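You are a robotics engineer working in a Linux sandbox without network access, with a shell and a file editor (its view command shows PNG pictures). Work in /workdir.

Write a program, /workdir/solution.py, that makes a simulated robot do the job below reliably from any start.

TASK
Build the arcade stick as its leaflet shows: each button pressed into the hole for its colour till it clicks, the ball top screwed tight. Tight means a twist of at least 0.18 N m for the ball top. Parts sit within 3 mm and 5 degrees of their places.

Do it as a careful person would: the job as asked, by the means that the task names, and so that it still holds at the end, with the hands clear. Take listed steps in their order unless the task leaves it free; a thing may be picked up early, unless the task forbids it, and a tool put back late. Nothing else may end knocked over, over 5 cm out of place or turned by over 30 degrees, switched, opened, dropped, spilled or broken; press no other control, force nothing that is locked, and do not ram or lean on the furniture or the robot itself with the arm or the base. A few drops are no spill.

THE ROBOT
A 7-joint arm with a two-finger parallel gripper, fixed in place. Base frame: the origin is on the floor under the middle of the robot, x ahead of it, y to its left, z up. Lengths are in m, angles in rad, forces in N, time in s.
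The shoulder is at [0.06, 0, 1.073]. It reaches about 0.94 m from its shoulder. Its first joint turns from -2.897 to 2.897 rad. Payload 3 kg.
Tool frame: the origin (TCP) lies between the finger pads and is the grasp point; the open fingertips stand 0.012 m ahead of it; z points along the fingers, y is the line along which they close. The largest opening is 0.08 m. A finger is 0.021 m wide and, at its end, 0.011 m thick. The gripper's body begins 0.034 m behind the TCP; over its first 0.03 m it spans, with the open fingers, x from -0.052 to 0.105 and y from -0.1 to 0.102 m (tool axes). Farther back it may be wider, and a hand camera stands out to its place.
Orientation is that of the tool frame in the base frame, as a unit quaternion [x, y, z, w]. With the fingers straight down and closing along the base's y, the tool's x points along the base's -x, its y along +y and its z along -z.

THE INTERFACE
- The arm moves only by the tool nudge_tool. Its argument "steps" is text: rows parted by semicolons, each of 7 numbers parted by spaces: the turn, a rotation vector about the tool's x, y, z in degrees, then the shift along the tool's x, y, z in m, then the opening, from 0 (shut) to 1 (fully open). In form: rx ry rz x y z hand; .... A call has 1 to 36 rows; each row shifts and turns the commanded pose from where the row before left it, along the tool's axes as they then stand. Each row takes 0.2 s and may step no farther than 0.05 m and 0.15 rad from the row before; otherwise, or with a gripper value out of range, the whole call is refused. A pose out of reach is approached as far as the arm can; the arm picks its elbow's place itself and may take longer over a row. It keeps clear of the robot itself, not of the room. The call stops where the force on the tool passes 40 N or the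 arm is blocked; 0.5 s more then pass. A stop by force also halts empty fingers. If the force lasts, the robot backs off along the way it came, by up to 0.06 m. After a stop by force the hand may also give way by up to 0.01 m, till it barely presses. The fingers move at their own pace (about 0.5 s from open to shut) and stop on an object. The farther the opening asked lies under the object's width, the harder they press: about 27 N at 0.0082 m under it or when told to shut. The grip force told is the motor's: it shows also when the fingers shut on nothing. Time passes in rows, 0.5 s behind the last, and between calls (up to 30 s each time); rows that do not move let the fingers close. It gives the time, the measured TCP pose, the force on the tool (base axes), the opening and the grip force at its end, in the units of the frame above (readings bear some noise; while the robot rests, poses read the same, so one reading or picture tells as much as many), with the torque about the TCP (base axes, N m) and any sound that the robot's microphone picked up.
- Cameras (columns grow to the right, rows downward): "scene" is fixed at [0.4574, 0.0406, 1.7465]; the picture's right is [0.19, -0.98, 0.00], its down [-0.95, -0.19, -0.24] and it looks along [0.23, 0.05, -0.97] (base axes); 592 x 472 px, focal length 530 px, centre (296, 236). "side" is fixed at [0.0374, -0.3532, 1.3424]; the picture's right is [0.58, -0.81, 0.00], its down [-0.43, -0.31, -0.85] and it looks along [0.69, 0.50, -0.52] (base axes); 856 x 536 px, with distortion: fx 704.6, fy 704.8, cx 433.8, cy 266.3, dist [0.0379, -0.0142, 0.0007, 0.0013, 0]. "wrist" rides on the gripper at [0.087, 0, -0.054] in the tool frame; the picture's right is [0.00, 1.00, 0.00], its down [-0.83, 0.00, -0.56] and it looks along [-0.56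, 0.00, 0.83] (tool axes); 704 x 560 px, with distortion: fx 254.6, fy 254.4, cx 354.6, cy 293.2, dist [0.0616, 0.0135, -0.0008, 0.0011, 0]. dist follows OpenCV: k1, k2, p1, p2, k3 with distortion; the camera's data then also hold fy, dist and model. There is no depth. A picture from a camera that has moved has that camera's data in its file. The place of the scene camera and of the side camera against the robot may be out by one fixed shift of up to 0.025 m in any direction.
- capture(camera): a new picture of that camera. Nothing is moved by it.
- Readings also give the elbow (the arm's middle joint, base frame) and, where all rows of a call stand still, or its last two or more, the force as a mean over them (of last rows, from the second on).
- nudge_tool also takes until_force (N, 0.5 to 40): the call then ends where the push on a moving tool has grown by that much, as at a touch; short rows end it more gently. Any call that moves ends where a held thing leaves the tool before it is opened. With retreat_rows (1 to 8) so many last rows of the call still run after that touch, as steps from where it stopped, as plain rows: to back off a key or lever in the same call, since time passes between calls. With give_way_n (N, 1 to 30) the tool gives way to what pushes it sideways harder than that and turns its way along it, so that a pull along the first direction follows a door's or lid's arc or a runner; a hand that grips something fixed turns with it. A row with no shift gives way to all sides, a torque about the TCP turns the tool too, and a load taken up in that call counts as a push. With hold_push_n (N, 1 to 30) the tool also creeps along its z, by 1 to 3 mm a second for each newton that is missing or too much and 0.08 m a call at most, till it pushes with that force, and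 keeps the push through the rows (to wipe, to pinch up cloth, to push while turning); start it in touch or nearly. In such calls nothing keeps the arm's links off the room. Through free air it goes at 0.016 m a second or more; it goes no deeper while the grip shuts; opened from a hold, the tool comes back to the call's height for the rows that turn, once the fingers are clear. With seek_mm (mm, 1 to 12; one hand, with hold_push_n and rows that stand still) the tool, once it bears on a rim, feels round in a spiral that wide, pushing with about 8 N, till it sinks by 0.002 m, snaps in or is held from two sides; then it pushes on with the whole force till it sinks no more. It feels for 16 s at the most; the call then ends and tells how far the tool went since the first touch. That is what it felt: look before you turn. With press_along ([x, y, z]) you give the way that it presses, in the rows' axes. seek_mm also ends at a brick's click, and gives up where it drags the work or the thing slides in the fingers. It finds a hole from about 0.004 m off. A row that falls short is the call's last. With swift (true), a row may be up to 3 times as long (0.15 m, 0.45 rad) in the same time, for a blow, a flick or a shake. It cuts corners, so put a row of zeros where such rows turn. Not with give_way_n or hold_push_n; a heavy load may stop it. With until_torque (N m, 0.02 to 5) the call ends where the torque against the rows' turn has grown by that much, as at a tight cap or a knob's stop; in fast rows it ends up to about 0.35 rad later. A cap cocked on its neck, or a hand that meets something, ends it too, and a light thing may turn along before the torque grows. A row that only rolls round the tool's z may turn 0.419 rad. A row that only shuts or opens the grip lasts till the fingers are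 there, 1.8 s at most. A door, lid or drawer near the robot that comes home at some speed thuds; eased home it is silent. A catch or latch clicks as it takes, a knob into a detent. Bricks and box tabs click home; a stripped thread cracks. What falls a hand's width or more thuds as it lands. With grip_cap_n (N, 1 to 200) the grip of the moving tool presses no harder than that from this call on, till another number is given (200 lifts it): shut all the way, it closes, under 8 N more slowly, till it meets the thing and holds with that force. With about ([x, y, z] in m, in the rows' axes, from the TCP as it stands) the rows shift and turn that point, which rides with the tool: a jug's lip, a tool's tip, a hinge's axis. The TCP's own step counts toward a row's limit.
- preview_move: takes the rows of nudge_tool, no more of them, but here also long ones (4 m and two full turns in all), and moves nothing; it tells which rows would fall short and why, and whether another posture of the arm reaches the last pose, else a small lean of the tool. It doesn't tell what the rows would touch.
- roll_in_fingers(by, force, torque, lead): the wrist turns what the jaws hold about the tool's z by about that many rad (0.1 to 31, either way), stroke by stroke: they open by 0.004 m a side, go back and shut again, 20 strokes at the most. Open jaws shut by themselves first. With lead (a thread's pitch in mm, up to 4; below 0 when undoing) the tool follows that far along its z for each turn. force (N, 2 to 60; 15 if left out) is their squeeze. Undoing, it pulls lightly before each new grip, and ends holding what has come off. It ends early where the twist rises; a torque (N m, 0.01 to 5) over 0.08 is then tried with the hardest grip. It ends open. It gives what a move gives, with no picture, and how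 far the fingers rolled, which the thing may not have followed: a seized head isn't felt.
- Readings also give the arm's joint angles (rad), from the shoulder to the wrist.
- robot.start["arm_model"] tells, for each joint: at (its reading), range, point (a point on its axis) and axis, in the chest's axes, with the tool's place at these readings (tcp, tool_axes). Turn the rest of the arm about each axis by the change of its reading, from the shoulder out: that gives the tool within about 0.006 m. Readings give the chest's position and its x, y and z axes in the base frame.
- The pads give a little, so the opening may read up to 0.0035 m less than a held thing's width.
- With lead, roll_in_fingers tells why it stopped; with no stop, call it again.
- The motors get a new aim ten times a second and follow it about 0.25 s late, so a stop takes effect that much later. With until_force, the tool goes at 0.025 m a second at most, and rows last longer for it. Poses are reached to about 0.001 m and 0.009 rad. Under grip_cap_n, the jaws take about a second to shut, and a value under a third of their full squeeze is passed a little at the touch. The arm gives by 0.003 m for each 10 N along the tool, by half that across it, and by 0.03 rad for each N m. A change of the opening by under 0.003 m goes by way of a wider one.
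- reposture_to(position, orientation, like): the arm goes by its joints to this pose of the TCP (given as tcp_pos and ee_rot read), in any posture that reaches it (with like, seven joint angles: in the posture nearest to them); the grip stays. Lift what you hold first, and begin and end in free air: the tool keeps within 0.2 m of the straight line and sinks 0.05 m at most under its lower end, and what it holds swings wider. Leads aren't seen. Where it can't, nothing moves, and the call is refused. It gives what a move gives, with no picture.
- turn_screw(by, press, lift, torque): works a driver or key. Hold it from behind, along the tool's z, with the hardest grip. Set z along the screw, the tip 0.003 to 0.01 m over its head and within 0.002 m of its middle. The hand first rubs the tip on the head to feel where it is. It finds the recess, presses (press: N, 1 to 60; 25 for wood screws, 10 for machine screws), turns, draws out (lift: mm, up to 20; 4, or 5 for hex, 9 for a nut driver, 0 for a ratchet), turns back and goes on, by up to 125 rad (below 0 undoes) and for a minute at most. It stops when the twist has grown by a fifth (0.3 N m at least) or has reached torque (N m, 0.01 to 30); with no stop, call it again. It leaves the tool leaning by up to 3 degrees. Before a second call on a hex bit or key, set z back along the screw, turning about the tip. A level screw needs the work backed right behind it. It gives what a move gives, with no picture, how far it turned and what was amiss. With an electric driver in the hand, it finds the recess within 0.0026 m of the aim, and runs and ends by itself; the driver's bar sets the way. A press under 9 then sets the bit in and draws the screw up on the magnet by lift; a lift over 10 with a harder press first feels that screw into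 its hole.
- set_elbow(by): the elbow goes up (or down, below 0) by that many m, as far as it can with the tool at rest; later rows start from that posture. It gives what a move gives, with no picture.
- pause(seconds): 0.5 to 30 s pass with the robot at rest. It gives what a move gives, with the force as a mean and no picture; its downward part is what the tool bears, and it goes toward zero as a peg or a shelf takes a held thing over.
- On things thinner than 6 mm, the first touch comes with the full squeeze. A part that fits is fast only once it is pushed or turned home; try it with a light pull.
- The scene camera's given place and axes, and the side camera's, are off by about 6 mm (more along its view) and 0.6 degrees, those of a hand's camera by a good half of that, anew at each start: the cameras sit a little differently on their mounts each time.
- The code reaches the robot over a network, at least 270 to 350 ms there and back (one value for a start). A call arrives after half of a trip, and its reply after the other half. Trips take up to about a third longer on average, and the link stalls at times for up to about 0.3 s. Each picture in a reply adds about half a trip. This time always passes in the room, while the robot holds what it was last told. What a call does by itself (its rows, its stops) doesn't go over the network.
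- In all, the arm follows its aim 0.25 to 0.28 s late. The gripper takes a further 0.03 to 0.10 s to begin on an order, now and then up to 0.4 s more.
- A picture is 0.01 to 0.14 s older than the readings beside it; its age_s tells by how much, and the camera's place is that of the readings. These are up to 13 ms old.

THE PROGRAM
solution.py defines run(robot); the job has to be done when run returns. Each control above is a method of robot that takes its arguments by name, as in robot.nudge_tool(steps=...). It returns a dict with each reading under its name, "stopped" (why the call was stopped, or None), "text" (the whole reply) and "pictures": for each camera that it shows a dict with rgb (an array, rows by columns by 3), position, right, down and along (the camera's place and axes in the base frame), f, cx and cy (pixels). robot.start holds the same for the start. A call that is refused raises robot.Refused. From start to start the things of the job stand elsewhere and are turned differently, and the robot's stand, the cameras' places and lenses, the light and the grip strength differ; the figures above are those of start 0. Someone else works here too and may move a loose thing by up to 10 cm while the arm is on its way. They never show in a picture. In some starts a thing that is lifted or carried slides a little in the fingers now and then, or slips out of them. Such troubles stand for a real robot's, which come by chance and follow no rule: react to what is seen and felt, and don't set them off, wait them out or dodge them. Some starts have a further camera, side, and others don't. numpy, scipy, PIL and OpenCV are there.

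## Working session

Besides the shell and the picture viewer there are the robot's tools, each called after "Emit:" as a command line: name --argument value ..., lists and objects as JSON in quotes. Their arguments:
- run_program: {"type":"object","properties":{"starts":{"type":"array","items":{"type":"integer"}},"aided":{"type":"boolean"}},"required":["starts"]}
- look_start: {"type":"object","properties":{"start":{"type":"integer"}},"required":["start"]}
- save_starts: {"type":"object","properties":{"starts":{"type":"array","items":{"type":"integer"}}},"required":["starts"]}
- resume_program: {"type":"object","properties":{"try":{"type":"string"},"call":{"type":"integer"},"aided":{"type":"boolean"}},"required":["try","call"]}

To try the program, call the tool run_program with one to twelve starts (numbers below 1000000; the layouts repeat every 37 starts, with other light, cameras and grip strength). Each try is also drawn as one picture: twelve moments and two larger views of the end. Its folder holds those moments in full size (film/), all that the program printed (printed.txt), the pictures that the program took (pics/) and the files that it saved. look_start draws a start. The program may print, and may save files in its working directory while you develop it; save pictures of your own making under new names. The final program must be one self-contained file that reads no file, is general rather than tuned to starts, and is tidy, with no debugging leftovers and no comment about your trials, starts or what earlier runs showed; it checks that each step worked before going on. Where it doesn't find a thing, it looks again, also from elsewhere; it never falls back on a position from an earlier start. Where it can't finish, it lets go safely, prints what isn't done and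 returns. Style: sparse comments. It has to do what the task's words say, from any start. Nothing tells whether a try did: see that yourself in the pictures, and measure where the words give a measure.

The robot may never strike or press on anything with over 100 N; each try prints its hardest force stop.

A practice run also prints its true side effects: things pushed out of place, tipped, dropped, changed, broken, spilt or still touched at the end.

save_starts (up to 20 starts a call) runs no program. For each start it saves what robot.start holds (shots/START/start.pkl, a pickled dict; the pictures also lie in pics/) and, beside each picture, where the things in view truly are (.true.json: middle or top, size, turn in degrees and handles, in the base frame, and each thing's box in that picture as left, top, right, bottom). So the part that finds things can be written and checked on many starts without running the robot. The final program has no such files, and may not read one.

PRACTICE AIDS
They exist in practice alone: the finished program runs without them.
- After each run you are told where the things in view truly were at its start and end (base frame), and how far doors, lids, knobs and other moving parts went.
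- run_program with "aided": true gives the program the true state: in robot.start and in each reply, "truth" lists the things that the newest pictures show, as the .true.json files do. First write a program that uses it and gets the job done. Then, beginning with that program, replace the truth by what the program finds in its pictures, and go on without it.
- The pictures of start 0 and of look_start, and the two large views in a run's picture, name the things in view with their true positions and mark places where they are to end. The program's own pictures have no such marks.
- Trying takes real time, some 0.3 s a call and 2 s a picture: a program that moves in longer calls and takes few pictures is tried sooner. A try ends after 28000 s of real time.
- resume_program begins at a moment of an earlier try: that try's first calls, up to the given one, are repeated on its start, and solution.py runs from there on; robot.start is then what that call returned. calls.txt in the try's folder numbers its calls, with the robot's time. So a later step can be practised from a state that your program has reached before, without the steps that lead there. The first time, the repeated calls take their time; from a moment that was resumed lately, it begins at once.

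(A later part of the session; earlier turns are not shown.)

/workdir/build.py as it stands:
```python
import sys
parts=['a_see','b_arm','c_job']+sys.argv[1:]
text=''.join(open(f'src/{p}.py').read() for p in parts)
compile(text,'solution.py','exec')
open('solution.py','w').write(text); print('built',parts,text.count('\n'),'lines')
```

Emit:
run_program --starts '[377,386,238,1006,1043,1015,1052,1080]' --aided true

```text
start 377: the program ran to its end; ended at 208 s after 50 calls; force stops 0; side effects: none; picture: runs/050_start377/film.png
truly, at the start (base frame, m): arcade stick case middle [0.385, 0.361, 0.786], turned -48.0 degrees; shaft sleeve middle [0.437, 0.583, 0.754], turned -78.0 degrees; dust washer middle [0.342, 0.674, 0.763], turned -45.0 degrees; arcade button middle [0.091, 0.582, 0.753], turned -20.0 degrees; arcade button middle [0.306, 0.574, 0.753], turned -21.0 degrees; arcade button middle [0.315, 0.834, 0.753], turned 132.0 degrees; arcade button middle [0.222, 0.522, 0.753], turned 37.0 degrees; arcade button middle [0.174, 0.726, 0.753], turned -92.0 degrees; arcade button middle [0.413, 0.7, 0.753], turned -8.0 degrees; arcade button middle [0.257, 0.646, 0.753], turned 144.0 degrees; arcade button middle [0.491, 0.533, 0.753], turned 104.0 degrees; small start button middle [0.118, 0.535, 0.753], turned 40.0 degrees; ball top middle [0.195, 0.59, 0.756], turned 111.0 degrees; thumb nut middle [0.499, 0.173, 0.762], turned -45.0 degrees; thumb nut middle [0.524, 0.148, 0.762], turned -45.0 degrees; thumb nut middle [0.549, 0.122, 0.762], turned -45.0 degrees
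truly, at the end (base frame, m): arcade stick case middle [0.385, 0.361, 0.786], turned -48.0 degrees; shaft sleeve middle [0.437, 0.583, 0.754], turned -78.0 degrees; dust washer middle [0.342, 0.674, 0.763], turned -45.0 degrees; arcade button middle [0.091, 0.582, 0.753], turned -20.0 degrees; arcade button middle [0.306, 0.574, 0.753], turned -21.0 degrees; arcade button middle [0.163, 0.553, 0.753], turned 86.0 degrees; arcade button middle [0.222, 0.522, 0.753], turned 37.0 degrees; arcade button middle [0.174, 0.726, 0.753], turned -92.0 degrees; arcade button middle [0.413, 0.7, 0.753], turned -8.0 degrees; arcade button middle [0.257, 0.646, 0.753], turned 144.0 degrees; arcade button middle [0.491, 0.533, 0.753], turned 104.0 degrees; small start button middle [0.118, 0.535, 0.753], turned 40.0 degrees; ball top middle [0.195, 0.59, 0.756], turned 111.0 degrees; peg stand middle [0.338, 0.677, 0.753], turned -45.0 degrees
purple [314.4 835.3 753.6] stood False w 28.1 pitch -25 roll 20
down purple err[0.5 1.  0.6] tilt0
The arcade stick is built.
calls 50 pics 20 simt 208.2 cpu 90

start 386: the program ran to its end; ended at 212 s after 52 calls; force stops 0; side effects: none; picture: runs/050_start386/film.png
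truly, at the start (base frame, m): arcade stick case middle [0.389, 0.212, 0.786], turned 85.0 degrees; shaft sleeve middle [0.457, 0.58, 0.754], turned 152.0 degrees; dust washer middle [0.627, 0.435, 0.763], turned -92.0 degrees; arcade button middle [0.394, 0.594, 0.753], turned 4.0 degrees; arcade button middle [0.394, 0.455, 0.753], turned 34.0 degrees; arcade button middle [0.586, 0.25, 0.753], turned -47.0 degrees; arcade button middle [0.575, 0.626, 0.753], turned -138.0 degrees; arcade button middle [0.661, 0.623, 0.753], turned 132.0 degrees; arcade button middle [0.333, 0.471, 0.753], turned 143.0 degrees; arcade button middle [0.294, 0.575, 0.753], turned 53.0 degrees; arcade button middle [0.491, 0.474, 0.753], turned 105.0 degrees; small start button middle [0.53, 0.36, 0.753], turned -104.0 degrees; ball top middle [0.495, 0.652, 0.756], turned -93.0 degrees
truly, at the end (base frame, m): arcade stick case middle [0.389, 0.212, 0.786], turned 85.0 degrees; shaft sleeve middle [0.457, 0.58, 0.754], turned 152.0 degrees; dust washer middle [0.627, 0.435, 0.763], turned -92.0 degrees; arcade button middle [0.394, 0.594, 0.753], turned 4.0 degrees; arcade button middle [0.394, 0.455, 0.753], turned 34.0 degrees; arcade button middle [0.586, 0.25, 0.753], turned -47.0 degrees; arcade button middle [0.575, 0.626, 0.753], turned -138.0 degrees; arcade button middle [0.581, 0.147, 0.753], turned -149.0 degrees; arcade button middle [0.333, 0.471, 0.753], turned 143.0 degrees; arcade button middle [0.294, 0.575, 0.753], turned 53.0 degrees; arcade button middle [0.491, 0.474, 0.753], turned 105.0 degrees; small start button middle [0.53, 0.36, 0.753], turned -104.0 degrees; ball top middle [0.495, 0.652, 0.756], turned -93.0 degrees; glue stick middle [0.675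, 0.065, 0.788], turned -90.0 degrees; memory stick middle [0.448, 0.019, 0.769], turned -90.0 degrees; cotton bud pot middle [0.77, 0.08, 0.787], turned -90.0 degrees
purple [661.  624.7 754.1] stood False w 31.2 pitch -20 roll 20
down purple err[-0.7  0.2  1.1] tilt0
The arcade stick is built.
calls 52 pics 21 simt 211.4 cpu 93

start 238: the program ran to its end; ended at 214 s after 52 calls; force stops 0; side effects: none; picture: runs/050_start238/film.png
truly, at the start (base frame, m): arcade stick case middle [0.389, 0.212, 0.786], turned 85.0 degrees; shaft sleeve middle [0.456, 0.58, 0.754], turned 152.0 degrees; dust washer middle [0.627, 0.435, 0.763], turned -92.0 degrees; arcade button middle [0.394, 0.595, 0.753], turned 4.0 degrees; arcade button middle [0.394, 0.455, 0.753], turned 34.0 degrees; arcade button middle [0.586, 0.25, 0.753], turned -46.0 degrees; arcade button middle [0.575, 0.626, 0.753], turned -138.0 degrees; arcade button middle [0.66, 0.623, 0.753], turned 132.0 degrees; arcade button middle [0.333, 0.471, 0.753], turned 143.0 degrees; arcade button middle [0.294, 0.575, 0.753], turned 53.0 degrees; arcade button middle [0.49, 0.474, 0.753], turned 105.0 degrees; small start button middle [0.53, 0.361, 0.753], turned -104.0 degrees; ball top middle [0.495, 0.652, 0.756], turned -93.0 degrees
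truly, at the end (base frame, m): arcade stick case middle [0.389, 0.212, 0.786], turned 85.0 degrees; shaft sleeve middle [0.456, 0.58, 0.754], turned 152.0 degrees; dust washer middle [0.627, 0.435, 0.763], turned -92.0 degrees; arcade button middle [0.394, 0.595, 0.753], turned 4.0 degrees; arcade button middle [0.394, 0.455, 0.753], turned 34.0 degrees; arcade button middle [0.586, 0.25, 0.753], turned -46.0 degrees; arcade button middle [0.575, 0.626, 0.753], turned -138.0 degrees; arcade button middle [0.58, 0.148, 0.753], turned 144.0 degrees; arcade button middle [0.333, 0.471, 0.753], turned 143.0 degrees; arcade button middle [0.294, 0.575, 0.753], turned 53.0 degrees; arcade button middle [0.49, 0.474, 0.753], turned 105.0 degrees; small start button middle [0.53, 0.361, 0.753], turned -104.0 degrees; ball top middle [0.495, 0.652, 0.756], turned -93.0 degrees; glue stick middle [0.675, 0.065, 0.788], turned -90.0 degrees; memory stick middle [0.448, 0.019, 0.769], turned -90.0 degrees; cotton bud pot middle [0.77, 0.08, 0.787], turned -90.0 degrees
purple [660.5 624.  753.4] stood False w 27.1 pitch -15 roll 20
down purple err[-0.1  0.4  0.4] tilt0
The arcade stick is built.
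calls 52 pics 21 simt 213.7 cpu 94

start 1006: the program ran to its end; ended at 208 s after 50 calls; force stops 0; side effects: none; picture: runs/050_start1006/film.png
truly, at the start (base frame, m): arcade stick case middle [0.385, 0.361, 0.786], turned -48.0 degrees; shaft sleeve middle [0.437, 0.583, 0.754], turned -78.0 degrees; dust washer middle [0.342, 0.674, 0.763], turned -45.0 degrees; arcade button middle [0.091, 0.582, 0.753], turned -20.0 degrees; arcade button middle [0.306, 0.574, 0.753], turned -21.0 degrees; arcade button middle [0.315, 0.834, 0.753], turned 132.0 degrees; arcade button middle [0.222, 0.522, 0.753], turned 37.0 degrees; arcade button middle [0.174, 0.726, 0.753], turned -92.0 degrees; arcade button middle [0.413, 0.7, 0.753], turned -8.0 degrees; arcade button middle [0.257, 0.646, 0.753], turned 144.0 degrees; arcade button middle [0.491, 0.533, 0.753], turned 104.0 degrees; small start button middle [0.118, 0.535, 0.753], turned 40.0 degrees; ball top middle [0.195, 0.59, 0.756], turned 111.0 degrees; thumb nut middle [0.499, 0.173, 0.762], turned -45.0 degrees; thumb nut middle [0.524, 0.148, 0.762], turned -45.0 degrees; thumb nut middle [0.549, 0.122, 0.762], turned -45.0 degrees
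truly, at the end (base frame, m): arcade stick case middle [0.385, 0.361, 0.786], turned -48.0 degrees; shaft sleeve middle [0.437, 0.583, 0.754], turned -78.0 degrees; dust washer middle [0.342, 0.674, 0.763], turned -45.0 degrees; arcade button middle [0.091, 0.582, 0.753], turned -20.0 degrees; arcade button middle [0.306, 0.574, 0.753], turned -21.0 degrees; arcade button middle [0.161, 0.555, 0.753], turned 89.0 degrees; arcade button middle [0.222, 0.522, 0.753], turned 37.0 degrees; arcade button middle [0.174, 0.726, 0.753], turned -92.0 degrees; arcade button middle [0.413, 0.7, 0.753], turned -8.0 degrees; arcade button middle [0.257, 0.646, 0.753], turned 144.0 degrees; arcade button middle [0.491, 0.533, 0.753], turned 104.0 degrees; small start button middle [0.118, 0.535, 0.753], turned 40.0 degrees; ball top middle [0.195, 0.59, 0.756], turned 111.0 degrees; peg stand middle [0.338, 0.677, 0.753], turned -45.0 degrees
purple [315.5 834.9 753.5] stood False w 31.2 pitch -25 roll 20
down purple err[-0.1 -2.6  2.7] tilt0
The arcade stick is built.
calls 50 pics 20 simt 207.9 cpu 93

start 1043: the program ran to its end; ended at 205 s after 50 calls; force stops 0; side effects: none; picture: runs/050_start1043/film.png
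truly, at the start (base frame, m): arcade stick case middle [0.385, 0.361, 0.786], turned -48.0 degrees; shaft sleeve middle [0.437, 0.583, 0.754], turned -78.0 degrees; dust washer middle [0.342, 0.674, 0.763], turned -45.0 degrees; arcade button middle [0.091, 0.582, 0.753], turned -20.0 degrees; arcade button middle [0.306, 0.574, 0.753], turned -21.0 degrees; arcade button middle [0.315, 0.834, 0.753], turned 132.0 degrees; arcade button middle [0.222, 0.522, 0.753], turned 37.0 degrees; arcade button middle [0.174, 0.726, 0.753], turned -92.0 degrees; arcade button middle [0.413, 0.7, 0.753], turned -8.0 degrees; arcade button middle [0.257, 0.646, 0.753], turned 144.0 degrees; arcade button middle [0.491, 0.533, 0.753], turned 104.0 degrees; small start button middle [0.118, 0.535, 0.753], turned 40.0 degrees; ball top middle [0.195, 0.59, 0.756], turned 110.0 degrees; peg stand middle [0.338, 0.677, 0.753], turned -45.0 degrees
truly, at the end (base frame, m): arcade stick case middle [0.385, 0.361, 0.786], turned -48.0 degrees; shaft sleeve middle [0.437, 0.583, 0.754], turned -78.0 degrees; dust washer middle [0.342, 0.674, 0.763], turned -45.0 degrees; arcade button middle [0.091, 0.582, 0.753], turned -20.0 degrees; arcade button middle [0.306, 0.574, 0.753], turned -21.0 degrees; arcade button middle [0.16, 0.553, 0.753], turned 85.0 degrees; arcade button middle [0.222, 0.522, 0.753], turned 37.0 degrees; arcade button middle [0.174, 0.726, 0.753], turned -92.0 degrees; arcade button middle [0.413, 0.7, 0.753], turned -8.0 degrees; arcade button middle [0.257, 0.646, 0.753], turned 144.0 degrees; arcade button middle [0.491, 0.533, 0.753], turned 104.0 degrees; small start button middle [0.118, 0.535, 0.753], turned 40.0 degrees; ball top middle [0.195,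 0.59, 0.756], turned 110.0 degrees; peg stand middle [0.338, 0.677, 0.753], turned -45.0 degrees
purple [314.1 835.3 753.1] stood False w 27.4 pitch -25 roll 20
down purple err[-0.8  0.6  0.1] tilt0
The arcade stick is built.
calls 50 pics 20 simt 204.8 cpu 91

start 1015: the program ran to its end; ended at 219 s after 52 calls; force stops 0; side effects: none; picture: runs/050_start1015/film.png
truly, at the start (base frame, m): arcade stick case middle [0.389, 0.212, 0.786], turned 85.0 degrees; shaft sleeve middle [0.457, 0.58, 0.754], turned 152.0 degrees; dust washer middle [0.627, 0.435, 0.763], turned -92.0 degrees; arcade button middle [0.394, 0.594, 0.753], turned 4.0 degrees; arcade button middle [0.394, 0.455, 0.753], turned 34.0 degrees; arcade button middle [0.586, 0.25, 0.753], turned -47.0 degrees; arcade button middle [0.575, 0.626, 0.753], turned -138.0 degrees; arcade button middle [0.661, 0.623, 0.753], turned 132.0 degrees; arcade button middle [0.333, 0.471, 0.753], turned 143.0 degrees; arcade button middle [0.294, 0.575, 0.753], turned 53.0 degrees; arcade button middle [0.491, 0.474, 0.753], turned 105.0 degrees; small start button middle [0.53, 0.36, 0.753], turned -104.0 degrees; ball top middle [0.495, 0.652, 0.756], turned -93.0 degrees; peg stand middle [0.627, 0.44, 0.753], turned -92.0 degrees
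truly, at the end (base frame, m): arcade stick case middle [0.389, 0.212, 0.786], turned 85.0 degrees; shaft sleeve middle [0.457, 0.58, 0.754], turned 152.0 degrees; dust washer middle [0.627, 0.435, 0.763], turned -92.0 degrees; arcade button middle [0.394, 0.594, 0.753], turned 4.0 degrees; arcade button middle [0.394, 0.455, 0.753], turned 34.0 degrees; arcade button middle [0.586, 0.25, 0.753], turned -47.0 degrees; arcade button middle [0.575, 0.626, 0.753], turned -138.0 degrees; arcade button middle [0.581, 0.145, 0.753], turned -149.0 degrees; arcade button middle [0.333, 0.471, 0.753], turned 143.0 degrees; arcade button middle [0.294, 0.575, 0.753], turned 53.0 degrees; arcade button middle [0.491, 0.474, 0.753], turned 105.0 degrees; small start button middle [0.53, 0.36, 0.753], turned -104.0 degrees; ball top middle [0.495, 0.652, 0.756], turned -93.0 degrees; glue stick middle [0.675, 0.065, 0.788], turned -90.0 degrees; memory stick middle [0.448, 0.019, 0.769], turned -90.0 degrees; cotton bud pot middle [0.77, 0.08, 0.787], turned -90.0 degrees
purple [661.7 623.7 753.7] stood False w 31.2 pitch -20 roll 20
down purple err[ 0.4 -0.3  0.7] tilt0
The arcade stick is built.
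calls 52 pics 21 simt 218.4 cpu 99

start 1052: the program ran to its end; ended at 213 s after 52 calls; force stops 0; side effects: none; picture: runs/050_start1052/film.png
truly, at the start (base frame, m): arcade stick case middle [0.389, 0.212, 0.786], turned 85.0 degrees; shaft sleeve middle [0.457, 0.58, 0.754], turned 152.0 degrees; dust washer middle [0.627, 0.435, 0.763], turned -92.0 degrees; arcade button middle [0.394, 0.594, 0.753], turned 4.0 degrees; arcade button middle [0.394, 0.455, 0.753], turned 34.0 degrees; arcade button middle [0.586, 0.25, 0.753], turned -47.0 degrees; arcade button middle [0.575, 0.626, 0.753], turned -138.0 degrees; arcade button middle [0.661, 0.623, 0.753], turned 132.0 degrees; arcade button middle [0.333, 0.471, 0.753], turned 143.0 degrees; arcade button middle [0.294, 0.575, 0.753], turned 53.0 degrees; arcade button middle [0.491, 0.474, 0.753], turned 105.0 degrees; small start button middle [0.53, 0.36, 0.753], turned -104.0 degrees; ball top middle [0.495, 0.652, 0.756], turned -93.0 degrees
truly, at the end (base frame, m): arcade stick case middle [0.389, 0.212, 0.786], turned 85.0 degrees; shaft sleeve middle [0.457, 0.58, 0.754], turned 152.0 degrees; dust washer middle [0.627, 0.435, 0.763], turned -92.0 degrees; arcade button middle [0.394, 0.594, 0.753], turned 4.0 degrees; arcade button middle [0.394, 0.455, 0.753], turned 34.0 degrees; arcade button middle [0.586, 0.25, 0.753], turned -47.0 degrees; arcade button middle [0.575, 0.626, 0.753], turned -138.0 degrees; arcade button middle [0.578, 0.149, 0.753], turned -146.0 degrees; arcade button middle [0.333, 0.471, 0.753], turned 143.0 degrees; arcade button middle [0.294, 0.575, 0.753], turned 53.0 degrees; arcade button middle [0.491, 0.474, 0.753],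 turned 105.0 degrees; small start button middle [0.53, 0.36, 0.753], turned -104.0 degrees; ball top middle [0.495, 0.652, 0.756], turned -93.0 degrees; glue stick middle [0.675, 0.065, 0.788], turned -90.0 degrees; memory stick middle [0.448, 0.019, 0.769], turned -90.0 degrees; cotton bud pot middle [0.77, 0.08, 0.787], turned -90.0 degrees
purple [660.8 624.1 753.9] stood False w 31.1 pitch -20 roll 20
down purple err[-0.7  0.7  0.9] tilt0
The arcade stick is built.
calls 52 pics 21 simt 212.4 cpu 95

start 1080: the program ran to its end; ended at 207 s after 50 calls; force stops 0; side effects: none; picture: runs/050_start1080/film.png
truly, at the start (base frame, m): arcade stick case middle [0.385, 0.361, 0.786], turned -48.0 degrees; shaft sleeve middle [0.437, 0.583, 0.754], turned -78.0 degrees; dust washer middle [0.342, 0.674, 0.763], turned -45.0 degrees; arcade button middle [0.091, 0.582, 0.753], turned -20.0 degrees; arcade button middle [0.306, 0.574, 0.753], turned -21.0 degrees; arcade button middle [0.315, 0.834, 0.753], turned 132.0 degrees; arcade button middle [0.222, 0.522, 0.753], turned 37.0 degrees; arcade button middle [0.174, 0.726, 0.753], turned -92.0 degrees; arcade button middle [0.413, 0.7, 0.753], turned -8.0 degrees; arcade button middle [0.257, 0.646, 0.753], turned 144.0 degrees; arcade button middle [0.491, 0.533, 0.753], turned 104.0 degrees; small start button middle [0.118, 0.535, 0.753], turned 40.0 degrees; ball top middle [0.195, 0.59, 0.756], turned 111.0 degrees; memory stick middle [0.586, 0.259, 0.769], turned -45.0 degrees; thumb nut middle [0.499, 0.173, 0.762], turned -45.0 degrees; thumb nut middle [0.524, 0.148, 0.762], turned -45.0 degrees
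truly, at the end (base frame, m): arcade stick case middle [0.385, 0.361, 0.786], turned -48.0 degrees; shaft sleeve middle [0.437, 0.583, 0.754], turned -78.0 degrees; dust washer middle [0.342, 0.674, 0.763], turned -45.0 degrees; arcade button middle [0.091, 0.582, 0.753], turned -20.0 degrees; arcade button middle [0.306, 0.574, 0.753], turned -21.0 degrees; arcade button middle [0.159, 0.552, 0.753], turned 83.0 degrees; arcade button middle [0.222, 0.522, 0.753], turned 37.0 degrees; arcade button middle [0.174, 0.726, 0.753], turned -92.0 degrees; arcade button middle [0.413, 0.7, 0.753], turned -8.0 degrees; arcade button middle [0.257, 0.646, 0.753], turned 144.0 degrees; arcade button middle [0.491, 0.533, 0.753], turned 104.0 degrees; small start button middle [0.118, 0.535, 0.753], turned 40.0 degrees; ball top middle [0.195, 0.59, 0.756], turned 111.0 degrees; peg stand middle [0.338, 0.677, 0.753], turned -45.0 degrees
purple [314.  834.5 753.5] stood False w 27.9 pitch -25 roll 20
down purple err[0.3 0.3 0.5] tilt0
The arcade stick is built.
calls 50 pics 20 simt 207.2 cpu 92
```

```bash
cd /workdir && python build.py dbg
```

```text
built ['a_see', 'b_arm', 'c_job', 'dbg'] 1991 lines
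```

Emit:
run_program --starts '[1117,389,391,392,394,395,397,398,400,403,404,406]' --aided true

```text
start 1117: the program ran to its end; ended at 1274 s after 312 calls; force stops 1, the hardest at 40 N; side effects: none; picture: runs/051_start1117/film.png
truly, at the start (base frame, m): arcade stick case middle [0.385, 0.361, 0.786], turned -48.0 degrees; shaft sleeve middle [0.437, 0.583, 0.754], turned -78.0 degrees; dust washer middle [0.342, 0.674, 0.763], turned -45.0 degrees; arcade button middle [0.091, 0.582, 0.753], turned -20.0 degrees; arcade button middle [0.306, 0.574, 0.753], turned -21.0 degrees; arcade button middle [0.315, 0.834, 0.753], turned 132.0 degrees; arcade button middle [0.222, 0.522, 0.753], turned 37.0 degrees; arcade button middle [0.174, 0.726, 0.753], turned -92.0 degrees; arcade button middle [0.413, 0.7, 0.753], turned -8.0 degrees; arcade button middle [0.257, 0.646, 0.753], turned 144.0 degrees; arcade button middle [0.491, 0.533, 0.753], turned 104.0 degrees; small start button middle [0.118, 0.535, 0.753], turned 40.0 degrees; ball top middle [0.195, 0.59, 0.756], turned 110.0 degrees; thumb nut middle [0.499, 0.173, 0.762], turned -45.0 degrees; thumb nut middle [0.524, 0.148, 0.762], turned -45.0 degrees; memory stick middle [0.586, 0.259, 0.769], turned -45.0 degrees
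truly, at the end (base frame, m): arcade stick case middle [0.385, 0.36, 0.786], turned -47.0 degrees; shaft sleeve middle [0.321, 0.416, 0.808], turned -75.0 degrees; dust washer middle [0.322, 0.417, 0.795], turned -45.0 degrees; arcade button middle [0.415, 0.3, 0.789], turned -19.0 degrees; arcade button middle [0.435, 0.27, 0.789], turned -17.0 degrees; arcade button middle [0.357, 0.341, 0.789], turned 83.0 degrees; arcade button middle [0.469, 0.291, 0.789], turned 36.0 degrees; arcade button middle [0.448, 0.322, 0.789], turned -90.0 degrees; arcade button middle [0.39, 0.326, 0.789], turned -4.0 degrees; arcade button middle [0.39, 0.363, 0.789], turned 145.0 degrees; arcade button middle [0.424, 0.348, 0.789], turned 25.0 degrees; small start button middle [0.411, 0.429, 0.789], turned 41.0 degrees; ball top middle [0.321, 0.417, 0.838], turned -168.0 degrees; peg stand middle [0.338, 0.677, 0.753], turned -45.0 degrees; thumb nut middle [0.499, 0.173, 0.762], turned -45.0 degrees; memory stick middle [0.586, 0.259, 0.769], turned -45.0 degrees
The arcade stick is built.
calls 312 pics 80 simt 1273.1 cpu 260

start 389: the program ran to its end; ended at 1128 s after 268 calls; force stops 0; side effects: none; picture: runs/051_start389/film.png
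truly, at the start (base frame, m): arcade stick case middle [0.198, -0.501, 0.786], turned -178.0 degrees; shaft sleeve middle [0.419, -0.751, 0.754], turned -116.0 degrees; dust washer middle [0.432, -0.664, 0.763], turned 179.0 degrees; arcade button middle [0.476, -0.486, 0.753], turned 164.0 degrees; arcade button middle [0.581, -0.375, 0.753], turned 91.0 degrees; arcade button middle [0.36, -0.738, 0.753], turned -51.0 degrees; arcade button middle [0.491, -0.407, 0.753], turned -16.0 degrees; arcade button middle [0.444, -0.584, 0.753], turned -61.0 degrees; arcade button middle [0.391, -0.482, 0.753], turned 35.0 degrees; arcade button middle [0.583, -0.48, 0.753], turned -10.0 degrees; arcade button middle [0.169, -0.681, 0.753], turned 125.0 degrees; small start button middle [0.466, -0.739, 0.753], turned 0.0 degrees; ball top middle [0.533, -0.564, 0.756], turned 54.0 degrees
truly, at the end (base frame, m): arcade stick case middle [0.199, -0.501, 0.786], turned -178.0 degrees; shaft sleeve middle [0.283, -0.49, 0.808], turned -116.0 degrees; dust washer middle [0.283, -0.49, 0.795], turned 179.0 degrees; arcade button middle [0.197, -0.507, 0.789], turned 146.0 degrees; arcade button middle [0.098, -0.479, 0.789], turned 37.0 degrees; arcade button middle [0.203, -0.467, 0.789], turned -51.0 degrees; arcade button middle [0.17, -0.483, 0.789], turned -13.0 degrees; arcade button middle [0.128, -0.523, 0.789], turned -60.0 degrees; arcade button middle [0.092, -0.518, 0.789], turned 35.0 degrees; arcade button middle [0.134, -0.484, 0.789], turned -48.0 degrees; arcade button middle [0.164, -0.522, 0.789], turned 173.0 degrees; small start button middle [0.233, -0.566, 0.789], turned -2.0 degrees; ball top middle [0.284, -0.49, 0.838], turned 124.0 degrees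; peg stand middle [0.437, -0.664, 0.753], turned 179.0 degrees; memory stick middle [-0.031, -0.548, 0.769], turned -180.0 degrees; thumb nut middle [-0.03, -0.425, 0.762], turned 180.0 degrees
The arcade stick is built.
calls 268 pics 72 simt 1127.8 cpu 207

start 391: the program ran to its end; ended at 1157 s after 286 calls; force stops 0; side effects: none; picture: runs/051_start391/film.png
truly, at the start (base frame, m): arcade stick case middle [0.337, 0.375, 0.786], turned -44.0 degrees; shaft sleeve middle [0.463, 0.453, 0.754], turned 133.0 degrees; dust washer middle [0.263, 0.661, 0.763], turned -45.0 degrees; arcade button middle [0.419, 0.655, 0.753], turned 121.0 degrees; arcade button middle [0.149, 0.599, 0.753], turned -85.0 degrees; arcade button middle [0.061, 0.559, 0.753], turned -106.0 degrees; arcade button middle [0.05, 0.668, 0.753], turned -121.0 degrees; arcade button middle [0.104, 0.46, 0.753], turned -84.0 degrees; arcade button middle [0.013, 0.602, 0.753], turned -163.0 degrees; arcade button middle [0.209, 0.623, 0.753], turned 50.0 degrees; arcade button middle [0.175, 0.508, 0.753], turned -156.0 degrees; small start button middle [0.472, 0.517, 0.753], turned 178.0 degrees; ball top middle [0.132, 0.682, 0.756], turned 49.0 degrees; peg stand middle [0.26, 0.664, 0.753], turned -45.0 degrees
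truly, at the end (base frame, m): arcade stick case middle [0.336, 0.374, 0.786], turned -44.0 degrees; shaft sleeve middle [0.27, 0.428, 0.808], turned 134.0 degrees; dust washer middle [0.27, 0.428, 0.795], turned -44.0 degrees; arcade button middle [0.342, 0.377, 0.789], turned 122.0 degrees; arcade button middle [0.376, 0.363, 0.789], turned -62.0 degrees; arcade button middle [0.309, 0.354, 0.789], turned -167.0 degrees; arcade button middle [0.343, 0.34, 0.789], turned -167.0 degrees; arcade button middle [0.401, 0.338, 0.789], turned -68.0 degrees; arcade button middle [0.423, 0.309, 0.789], turned -162.0 degrees; arcade button middle [0.369, 0.315, 0.789], turned -10.0 degrees; arcade button middle [0.391, 0.286, 0.789], turned -160.0 degrees; small start button middle [0.359, 0.443, 0.789], turned 178.0 degrees; ball top middle [0.27, 0.427, 0.838], turned 103.0 degrees; peg stand middle [0.26, 0.664, 0.753], turned -45.0 degrees; memory stick middle [0.516, 0.259, 0.769], turned -45.0 degrees; thumb nut middle [0.428, 0.173, 0.762], turned -45.0 degrees
The arcade stick is built.
calls 286 pics 77 simt 1156.6 cpu 222

start 392: the program ran to its end; ended at 1457 s after 372 calls; force stops 3, the hardest at 40 N; side effects: none; picture: runs/051_start392/film.png
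truly, at the start (base frame, m): arcade stick case middle [0.384, 0.222, 0.786], turned -90.0 degrees; shaft sleeve middle [0.352, 0.632, 0.754], turned 64.0 degrees; dust washer middle [0.568, 0.485, 0.763], turned -90.0 degrees; arcade button middle [0.371, 0.436, 0.753], turned -47.0 degrees; arcade button middle [0.295, 0.538, 0.753], turned -55.0 degrees; arcade button middle [0.406, 0.591, 0.753], turned 107.0 degrees; arcade button middle [0.635, 0.512, 0.753], turned -125.0 degrees; arcade button middle [0.646, 0.369, 0.753], turned 72.0 degrees; arcade button middle [0.642, 0.583, 0.753], turned 119.0 degrees; arcade button middle [0.501, 0.618, 0.753], turned -113.0 degrees; arcade button middle [0.562, 0.639, 0.753], turned 103.0 degrees; small start button middle [0.56, 0.338, 0.753], turned -18.0 degrees; ball top middle [0.474, 0.487, 0.756], turned 64.0 degrees; memory stick middle [0.448, 0.019, 0.769], turned -90.0 degrees; thumb nut middle [0.325, 0.02, 0.762], turned -90.0 degrees; memory stick middle [0.448, -0.031, 0.769], turned -90.0 degrees
truly, at the end (base frame, m): arcade stick case middle [0.381, 0.223, 0.786], turned -90.0 degrees; shaft sleeve middle [0.373, 0.308, 0.808], turned 64.0 degrees; dust washer middle [0.372, 0.308, 0.795], turned -90.0 degrees; arcade button middle [0.387, 0.221, 0.789], turned -47.0 degrees; arcade button middle [0.402, 0.188, 0.789], turned 146.0 degrees; arcade button middle [0.348, 0.228, 0.789], turned 49.0 degrees; arcade button middle [0.396, 0.116, 0.789], turned -88.0 degrees; arcade button middle [0.402, 0.152, 0.789], turned 132.0 degrees; arcade button middle [0.363, 0.195, 0.789], turned 147.0 degrees; arcade button middle [0.363, 0.159, 0.789], turned -135.0 degrees; arcade button middle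 [0.357, 0.123, 0.789], turned 155.0 degrees; small start button middle [0.447, 0.256, 0.789], turned -17.0 degrees; ball top middle [0.373, 0.308, 0.838], turned 153.0 degrees; peg stand middle [0.568, 0.49, 0.753], turned -90.0 degrees; thumb nut middle [0.325, 0.02, 0.762], turned -90.0 degrees; memory stick middle [0.448, 0.019, 0.769], turned -90.0 degrees
again@86: the part slipped
again@255: the fingers missed the part
The arcade stick is built.
calls 372 pics 102 simt 1456.5 cpu 284

start 394: the program ran to its end; ended at 1189 s after 298 calls; force stops 3, the hardest at 40 N; side effects: none; picture: runs/051_start394/film.png
truly, at the start (base frame, m): arcade stick case middle [0.433, 0.092, 0.786], turned -97.0 degrees; shaft sleeve middle [0.35, 0.294, 0.754], turned -159.0 degrees; dust washer middle [0.615, 0.359, 0.763], turned -90.0 degrees; arcade button middle [0.535, 0.495, 0.753], turned -145.0 degrees; arcade button middle [0.356, 0.437, 0.753], turned -16.0 degrees; arcade button middle [0.451, 0.473, 0.753], turned -37.0 degrees; arcade button middle [0.376, 0.496, 0.753], turned -23.0 degrees; arcade button middle [0.501, 0.308, 0.753], turned -156.0 degrees; arcade button middle [0.477, 0.367, 0.753], turned -93.0 degrees; arcade button middle [0.325, 0.372, 0.753], turned -29.0 degrees; arcade button middle [0.628, 0.12, 0.753], turned -176.0 degrees; small start button middle [0.428, 0.352, 0.753], turned 4.0 degrees; ball top middle [0.685, 0.456, 0.756], turned -55.0 degrees; peg stand middle [0.615, 0.364, 0.753], turned -90.0 degrees
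truly, at the end (base frame, m): arcade stick case middle [0.432, 0.092, 0.786], turned -97.0 degrees; shaft sleeve middle [0.435, 0.177, 0.808], turned -150.0 degrees; dust washer middle [0.435, 0.177, 0.795], turned -90.0 degrees; arcade button middle [0.406, 0.03, 0.789], turned -125.0 degrees; arcade button middle [0.395, -0.005, 0.789], turned 7.0 degrees; arcade button middle [0.4, 0.101, 0.789], turned -85.0 degrees; arcade button middle [0.41, 0.066, 0.789], turned 69.0 degrees; arcade button middle [0.444, 0.019, 0.789], turned -156.0 degrees; arcade button middle [0.433, -0.016, 0.789], turned -93.0 degrees; arcade button middle [0.438, 0.089, 0.789], turned -28.0 degrees; arcade button middle [0.448, 0.054, 0.789], turned -100.0 degrees; small start button middle [0.502, 0.116, 0.789], turned 4.0 degrees; ball top middle [0.435, 0.177, 0.838], turned -41.0 degrees; peg stand middle [0.615, 0.364, 0.753], turned -90.0 degrees; memory stick middle [0.498, -0.131, 0.769], turned -90.0 degrees; thumb nut middle [0.375, -0.13, 0.762], turned -90.0 degrees
The arcade stick is built.
calls 298 pics 77 simt 1188.0 cpu 224

start 395: the program ran to its end; ended at 1172 s after 284 calls; force stops 0; side effects: none; picture: runs/051_start395/film.png
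truly, at the start (base frame, m): arcade stick case middle [0.418, 0.374, 0.786], turned -49.0 degrees; shaft sleeve middle [0.322, 0.805, 0.754], turned -81.0 degrees; dust washer middle [0.328, 0.678, 0.763], turned -43.0 degrees; arcade button middle [0.21, 0.653, 0.753], turned 19.0 degrees; arcade button middle [0.141, 0.699, 0.753], turned 171.0 degrees; arcade button middle [0.195, 0.581, 0.753], turned 26.0 degrees; arcade button middle [0.118, 0.56, 0.753], turned -125.0 degrees; arcade button middle [0.06, 0.628, 0.753], turned -38.0 degrees; arcade button middle [0.535, 0.479, 0.753], turned 71.0 degrees; arcade button middle [0.191, 0.75, 0.753], turned -160.0 degrees; arcade button middle [0.258, 0.559, 0.753], turned -96.0 degrees; small start button middle [0.485, 0.609, 0.753], turned -52.0 degrees; ball top middle [0.412, 0.704, 0.756], turned -161.0 degrees
truly, at the end (base frame, m): arcade stick case middle [0.417, 0.374, 0.786], turned -48.0 degrees; shaft sleeve middle [0.355, 0.432, 0.808], turned -74.0 degrees; dust washer middle [0.356, 0.432, 0.795], turned -43.0 degrees; arcade button middle [0.423, 0.376, 0.789], turned 21.0 degrees; arcade button middle [0.465, 0.282, 0.789], turned 115.0 degrees; arcade button middle [0.48, 0.333, 0.789], turned -19.0 degrees; arcade button middle [0.422, 0.34, 0.789], turned -126.0 degrees; arcade button middle [0.389, 0.356, 0.789], turned -121.0 degrees; arcade button middle [0.499, 0.303, 0.789], turned 6.0 degrees; arcade button middle [0.446, 0.313, 0.789], turned 148.0 degrees; arcade button middle [0.456, 0.36, 0.789], turned -149.0 degrees; small start button middle [0.446, 0.441, 0.789], turned -51.0 degrees; ball top middle [0.355, 0.432, 0.838], turned -59.0 degrees; peg stand middle [0.324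, 0.681, 0.753], turned -43.0 degrees; memory stick middle [0.586, 0.259, 0.769], turned -45.0 degrees; thumb nut middle [0.499, 0.173, 0.762], turned -45.0 degrees
The arcade stick is built.
calls 284 pics 72 simt 1171.3 cpu 211

start 397: the program ran to its end; ended at 1189 s after 288 calls; force stops 1, the hardest at 40 N; side effects: none; picture: runs/051_start397/film.png
truly, at the start (base frame, m): arcade stick case middle [0.116, -0.432, 0.786], turned 172.0 degrees; shaft sleeve middle [0.295, -0.489, 0.754], turned -82.0 degrees; dust washer middle [0.403, -0.564, 0.763], turned -177.0 degrees; arcade button middle [0.419, -0.37, 0.753], turned -114.0 degrees; arcade button middle [0.349, -0.315, 0.753], turned -173.0 degrees; arcade button middle [0.391, -0.643, 0.753], turned 136.0 degrees; arcade button middle [0.548, -0.288, 0.753], turned -171.0 degrees; arcade button middle [0.529, -0.656, 0.753], turned -159.0 degrees; arcade button middle [0.183, -0.619, 0.753], turned -145.0 degrees; arcade button middle [0.42, -0.3, 0.753], turned 13.0 degrees; arcade button middle [0.54, -0.414, 0.753], turned -9.0 degrees; small start button middle [0.399, -0.486, 0.753], turned 128.0 degrees; ball top middle [0.552, -0.521, 0.756], turned 6.0 degrees
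truly, at the end (base frame, m): arcade stick case middle [0.116, -0.431, 0.786], turned 172.0 degrees; shaft sleeve middle [0.202, -0.435, 0.808], turned -82.0 degrees; dust washer middle [0.202, -0.435, 0.795], turned -176.0 degrees; arcade button middle [0.113, -0.436, 0.789], turned -111.0 degrees; arcade button middle [0.078, -0.445, 0.789], turned 130.0 degrees; arcade button middle [0.043, -0.44, 0.789], turned 77.0 degrees; arcade button middle [0.091, -0.408, 0.789], turned 137.0 degrees; arcade button middle [0.126, -0.399, 0.789], turned -135.0 degrees; arcade button middle [0.008, -0.429, 0.789], turned 159.0 degrees; arcade button middle [0.055, -0.403, 0.789], turned 13.0 degrees; arcade button middle [0.02, -0.392, 0.789], turned -70.0 degrees; small start button middle [0.139, -0.5, 0.789], turned 127.0 degrees; ball top middle [0.202, -0.434, 0.838], turned 28.0 degrees; peg stand middle [0.408, -0.563, 0.753], turned -177.0 degrees; memory stick middle [-0.081, -0.448, 0.769], turned -180.0 degrees; thumb nut middle [-0.08, -0.325, 0.762], turned 180.0 degrees
The arcade stick is built.
calls 288 pics 77 simt 1188.2 cpu 224

start 398: the program ran to its end; ended at 1077 s after 263 calls; force stops 0; side effects: none; picture: runs/051_start398/film.png
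truly, at the start (base frame, m): arcade stick case middle [0.204, -0.419, 0.786], turned -114.0 degrees; shaft sleeve middle [0.476, -0.617, 0.754], turned 55.0 degrees; dust washer middle [0.469, -0.552, 0.763], turned -176.0 degrees; arcade button middle [0.531, -0.455, 0.753], turned -101.0 degrees; arcade button middle [0.457, -0.297, 0.753], turned -51.0 degrees; arcade button middle [0.628, -0.596, 0.753], turned -47.0 degrees; arcade button middle [0.637, -0.293, 0.753], turned -174.0 degrees; arcade button middle [0.634, -0.408, 0.753], turned 175.0 degrees; arcade button middle [0.471, -0.362, 0.753], turned -145.0 degrees; arcade button middle [0.388, -0.362, 0.753], turned -157.0 degrees; arcade button middle [0.652, -0.493, 0.753], turned -118.0 degrees; small start button middle [0.534, -0.308, 0.753], turned 176.0 degrees; ball top middle [0.449, -0.446, 0.756], turned 17.0 degrees; peg stand middle [0.474, -0.551, 0.753], turned -176.0 degrees
truly, at the end (base frame, m): arcade stick case middle [0.204, -0.418, 0.786], turned -114.0 degrees; shaft sleeve middle [0.231, -0.338, 0.808], turned 64.0 degrees; dust washer middle [0.232, -0.338, 0.795], turned -176.0 degrees; arcade button middle [0.16, -0.47, 0.789], turned -101.0 degrees; arcade button middle [0.208, -0.459, 0.789], turned -102.0 degrees; arcade button middle [0.176, -0.401, 0.789], turned -47.0 degrees; arcade button middle [0.175, -0.437, 0.789], turned -131.0 degrees; arcade button middle [0.193, -0.492, 0.789], turned 93.0 degrees; arcade button middle [0.173, -0.522, 0.789], turned -174.0 degrees; arcade button middle [0.209, -0.423, 0.789], turned -157.0 degrees; arcade button middle [0.14, -0.5, 0.789], turned -118.0 degrees; small start button middle [0.277, -0.416, 0.789],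 turned 176.0 degrees; ball top middle [0.231, -0.337, 0.838], turned 103.0 degrees; thumb nut middle [0.02, -0.325, 0.762], turned 180.0 degrees; memory stick middle [0.019, -0.448, 0.769], turned -180.0 degrees; thumb nut middle [-0.016, -0.325, 0.762], turned 180.0 degrees
The arcade stick is built.
calls 263 pics 69 simt 1076.3 cpu 200

start 400: the program ran to its end; ended at 1520 s after 372 calls; force stops 1, the hardest at 40 N; side effects: none; picture: runs/051_start400/film.png
truly, at the start (base frame, m): arcade stick case middle [0.494, 0.223, 0.786], turned 168.0 degrees; shaft sleeve middle [0.689, 0.474, 0.754], turned 90.0 degrees; dust washer middle [0.612, 0.51, 0.763], turned -86.0 degrees; arcade button middle [0.392, 0.633, 0.753], turned -131.0 degrees; arcade button middle [0.414, 0.43, 0.753], turned 54.0 degrees; arcade button middle [0.566, 0.658, 0.753], turned 159.0 degrees; arcade button middle [0.345, 0.56, 0.753], turned 164.0 degrees; arcade button middle [0.478, 0.622, 0.753], turned 89.0 degrees; arcade button middle [0.5, 0.423, 0.753], turned 169.0 degrees; arcade button middle [0.33, 0.456, 0.753], turned -95.0 degrees; arcade button middle [0.708, 0.368, 0.753], turned -60.0 degrees; small start button middle [0.396, 0.491, 0.753], turned 46.0 degrees; ball top middle [0.329, 0.631, 0.756], turned -42.0 degrees
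truly, at the end (base frame, m): arcade stick case middle [0.494, 0.222, 0.786], turned 167.0 degrees; shaft sleeve middle [0.578, 0.212, 0.808], turned 87.0 degrees; dust washer middle [0.579, 0.212, 0.795], turned -86.0 degrees; arcade button middle [0.435, 0.255, 0.789], turned -124.0 degrees; arcade button middle [0.454, 0.211, 0.789], turned 54.0 degrees; arcade button middle [0.506, 0.254, 0.789], turned 137.0 degrees; arcade button middle [0.47, 0.247, 0.789], turned 159.0 degrees; arcade button middle [0.419, 0.219, 0.789], turned 15.0 degrees; arcade button middle [0.386, 0.233, 0.789], turned 134.0 degrees; arcade button middle [0.49, 0.217, 0.789], turned -95.0 degrees; arcade button middle [0.401, 0.269, 0.789], turned -60.0 degrees; small start button middle [0.51, 0.151, 0.789], turned 32.0 degrees; ball top middle [0.578, 0.211, 0.838], turned 3.0 degrees; glue stick middle [0.725, 0.065, 0.788], turned -90.0 degrees; memory stick middle [0.498, 0.019, 0.769], turned -90.0 degrees; memory stick middle [0.498, -0.031, 0.769], turned -90.0 degrees
The arcade stick is built.
calls 372 pics 108 simt 1519.6 cpu 384

start 403: the program ran to its end; ended at 1148 s after 295 calls; force stops 6, the hardest at 40 N; side effects: none; picture: runs/051_start403/film.png
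truly, at the start (base frame, m): arcade stick case middle [0.413, 0.21, 0.786], turned -90.0 degrees; shaft sleeve middle [0.31, 0.468, 0.754], turned 125.0 degrees; dust washer middle [0.568, 0.435, 0.763], turned -90.0 degrees; arcade button middle [0.327, 0.533, 0.753], turned -53.0 degrees; arcade button middle [0.581, 0.255, 0.753], turned -90.0 degrees; arcade button middle [0.628, 0.586, 0.753], turned -62.0 degrees; arcade button middle [0.339, 0.6, 0.753], turned 36.0 degrees; arcade button middle [0.463, 0.398, 0.753], turned -18.0 degrees; arcade button middle [0.382, 0.438, 0.753], turned 104.0 degrees; arcade button middle [0.272, 0.261, 0.753], turned 62.0 degrees; arcade button middle [0.291, 0.4, 0.753], turned -11.0 degrees; small start button middle [0.438, 0.53, 0.753], turned -164.0 degrees; ball top middle [0.627, 0.387, 0.756], turned -13.0 degrees; peg stand middle [0.568, 0.44, 0.753], turned -90.0 degrees
truly, at the end (base frame, m): arcade stick case middle [0.413, 0.21, 0.786], turned -90.0 degrees; shaft sleeve middle [0.405, 0.295, 0.808], turned 126.0 degrees; dust washer middle [0.404, 0.295, 0.795], turned -91.0 degrees; arcade button middle [0.394, 0.146, 0.789], turned -38.0 degrees; arcade button middle [0.433, 0.175, 0.789], turned -176.0 degrees; arcade button middle [0.38, 0.215, 0.789], turned -25.0 degrees; arcade button middle [0.394, 0.182, 0.789], turned -3.0 degrees; arcade button middle [0.433, 0.139, 0.789], turned -17.0 degrees; arcade button middle [0.427, 0.103, 0.789], turned 104.0 degrees; arcade button middle [0.419, 0.208, 0.789], turned 14.0 degrees; arcade button middle [0.388, 0.11, 0.789], turned -11.0 degrees; small start button middle [0.479, 0.242, 0.789], turned -167.0 degrees; ball top middle [0.405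, 0.295, 0.838], turned 87.0 degrees; peg stand middle [0.568, 0.44, 0.753], turned -90.0 degrees; memory stick middle [0.448, -0.031, 0.769], turned -90.0 degrees; thumb nut middle [0.325, -0.03, 0.762], turned -90.0 degrees
The arcade stick is built.
calls 295 pics 77 simt 1147.7 cpu 221

start 404: the program ran to its end; ended at 1335 s after 334 calls; force stops 4, the hardest at 54 N; side effects: none; picture: runs/051_start404/film.png
truly, at the start (base frame, m): arcade stick case middle [0.46, 0.204, 0.786], turned 17.0 degrees; shaft sleeve middle [0.381, 0.47, 0.754], turned 37.0 degrees; dust washer middle [0.568, 0.485, 0.763], turned -90.0 degrees; arcade button middle [0.463, 0.472, 0.753], turned 105.0 degrees; arcade button middle [0.653, 0.501, 0.753], turned 21.0 degrees; arcade button middle [0.414, 0.538, 0.753], turned 167.0 degrees; arcade button middle [0.295, 0.584, 0.753], turned -10.0 degrees; arcade button middle [0.303, 0.412, 0.753], turned -76.0 degrees; arcade button middle [0.648, 0.622, 0.753], turned -6.0 degrees; arcade button middle [0.387, 0.605, 0.753], turned 10.0 degrees; arcade button middle [0.486, 0.578, 0.753], turned 174.0 degrees; small start button middle [0.37, 0.42, 0.753], turned 41.0 degrees; ball top middle [0.634, 0.387, 0.756], turned -53.0 degrees; peg stand middle [0.568, 0.49, 0.753], turned -90.0 degrees
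truly, at the end (base frame, m): arcade stick case middle [0.438, 0.215, 0.786], turned 11.0 degrees; shaft sleeve middle [0.356, 0.192, 0.808], turned 28.0 degrees; dust washer middle [0.357, 0.192, 0.795], turned -97.0 degrees; arcade button middle [0.439, 0.222, 0.789], turned 99.0 degrees; arcade button middle [0.469, 0.242, 0.789], turned 15.0 degrees; arcade button middle [0.439, 0.182, 0.789], turned 93.0 degrees; arcade button middle [0.469, 0.202, 0.789], turned -17.0 degrees; arcade button middle [0.504, 0.248, 0.789], turned -85.0 degrees; arcade button middle [0.541, 0.249, 0.789], turned -16.0 degrees; arcade button middle [0.505, 0.209, 0.789], turned 2.0 degrees; arcade button middle [0.541, 0.21, 0.789], turned 167.0 degrees; small start button middle [0.394, 0.274, 0.789], turned 34.0 degrees; ball top middle [0.356, 0.192, 0.838], turned 33.0 degrees; thumb nut middle [0.325, 0.02, 0.762], turned -90.0 degrees; memory stick middle [0.448, 0.019, 0.769], turned -90.0 degrees; thumb nut middle [0.325, -0.016, 0.762], turned -90.0 degrees
again@101: the part slipped
again@310: the force on the tool passed its limit at 40 N (the readings are from after the stop); the commanded pose is now the measured one
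The arcade stick is built.
calls 334 pics 88 simt 1334.5 cpu 253

start 406: the program ran to its end; ended at 1420 s after 345 calls; force stops 5, the hardest at 40 N; side effects: none; picture: runs/051_start406/film.png
truly, at the start (base frame, m): arcade stick case middle [0.471, -0.123, 0.786], turned -135.0 degrees; shaft sleeve middle [0.587, -0.263, 0.754], turned -146.0 degrees; dust washer middle [0.749, -0.057, 0.763], turned -136.0 degrees; arcade button middle [0.831, -0.103, 0.753], turned 4.0 degrees; arcade button middle [0.565, 0.14, 0.753], turned -5.0 degrees; arcade button middle [0.624, 0.106, 0.753], turned -21.0 degrees; arcade button middle [0.709, 0.063, 0.753], turned 67.0 degrees; arcade button middle [0.679, 0.141, 0.753], turned -156.0 degrees; arcade button middle [0.652, 0.226, 0.753], turned 16.0 degrees; arcade button middle [0.506, 0.099, 0.753], turned -48.0 degrees; arcade button middle [0.795, 0.122, 0.753], turned -172.0 degrees; small start button middle [0.571, 0.067, 0.753], turned 148.0 degrees; ball top middle [0.646, -0.172, 0.756], turned 165.0 degrees
truly, at the end (base frame, m): arcade stick case middle [0.47, -0.122, 0.786], turned -135.0 degrees; shaft sleeve middle [0.524, -0.056, 0.808], turned -146.0 degrees; dust washer middle [0.525, -0.056, 0.795], turned -136.0 degrees; arcade button middle [0.411, -0.155, 0.789], turned 4.0 degrees; arcade button middle [0.459, -0.161, 0.789], turned -86.0 degrees; arcade button middle [0.434, -0.187, 0.789], turned -123.0 degrees; arcade button middle [0.404, -0.208, 0.789], turned 67.0 degrees; arcade button middle [0.45, -0.095, 0.789], turned -177.0 degrees; arcade button middle [0.436, -0.129, 0.789], turned 16.0 degrees; arcade button middle [0.473, -0.128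, 0.789], turned -47.0 degrees; arcade button middle [0.382, -0.176, 0.789], turned 138.0 degrees; small start button middle [0.539, -0.146, 0.789], turned 146.0 degrees; ball top middle [0.524, -0.056, 0.838], turned 2.0 degrees; peg stand middle [0.753, -0.054, 0.753], turned -136.0 degrees; memory stick middle [0.33, -0.304, 0.769], turned -135.0 degrees; thumb nut middle [0.244, -0.216, 0.762], turned -135.0 degrees
The arcade stick is built.
calls 345 pics 94 simt 1419.6 cpu 279
```

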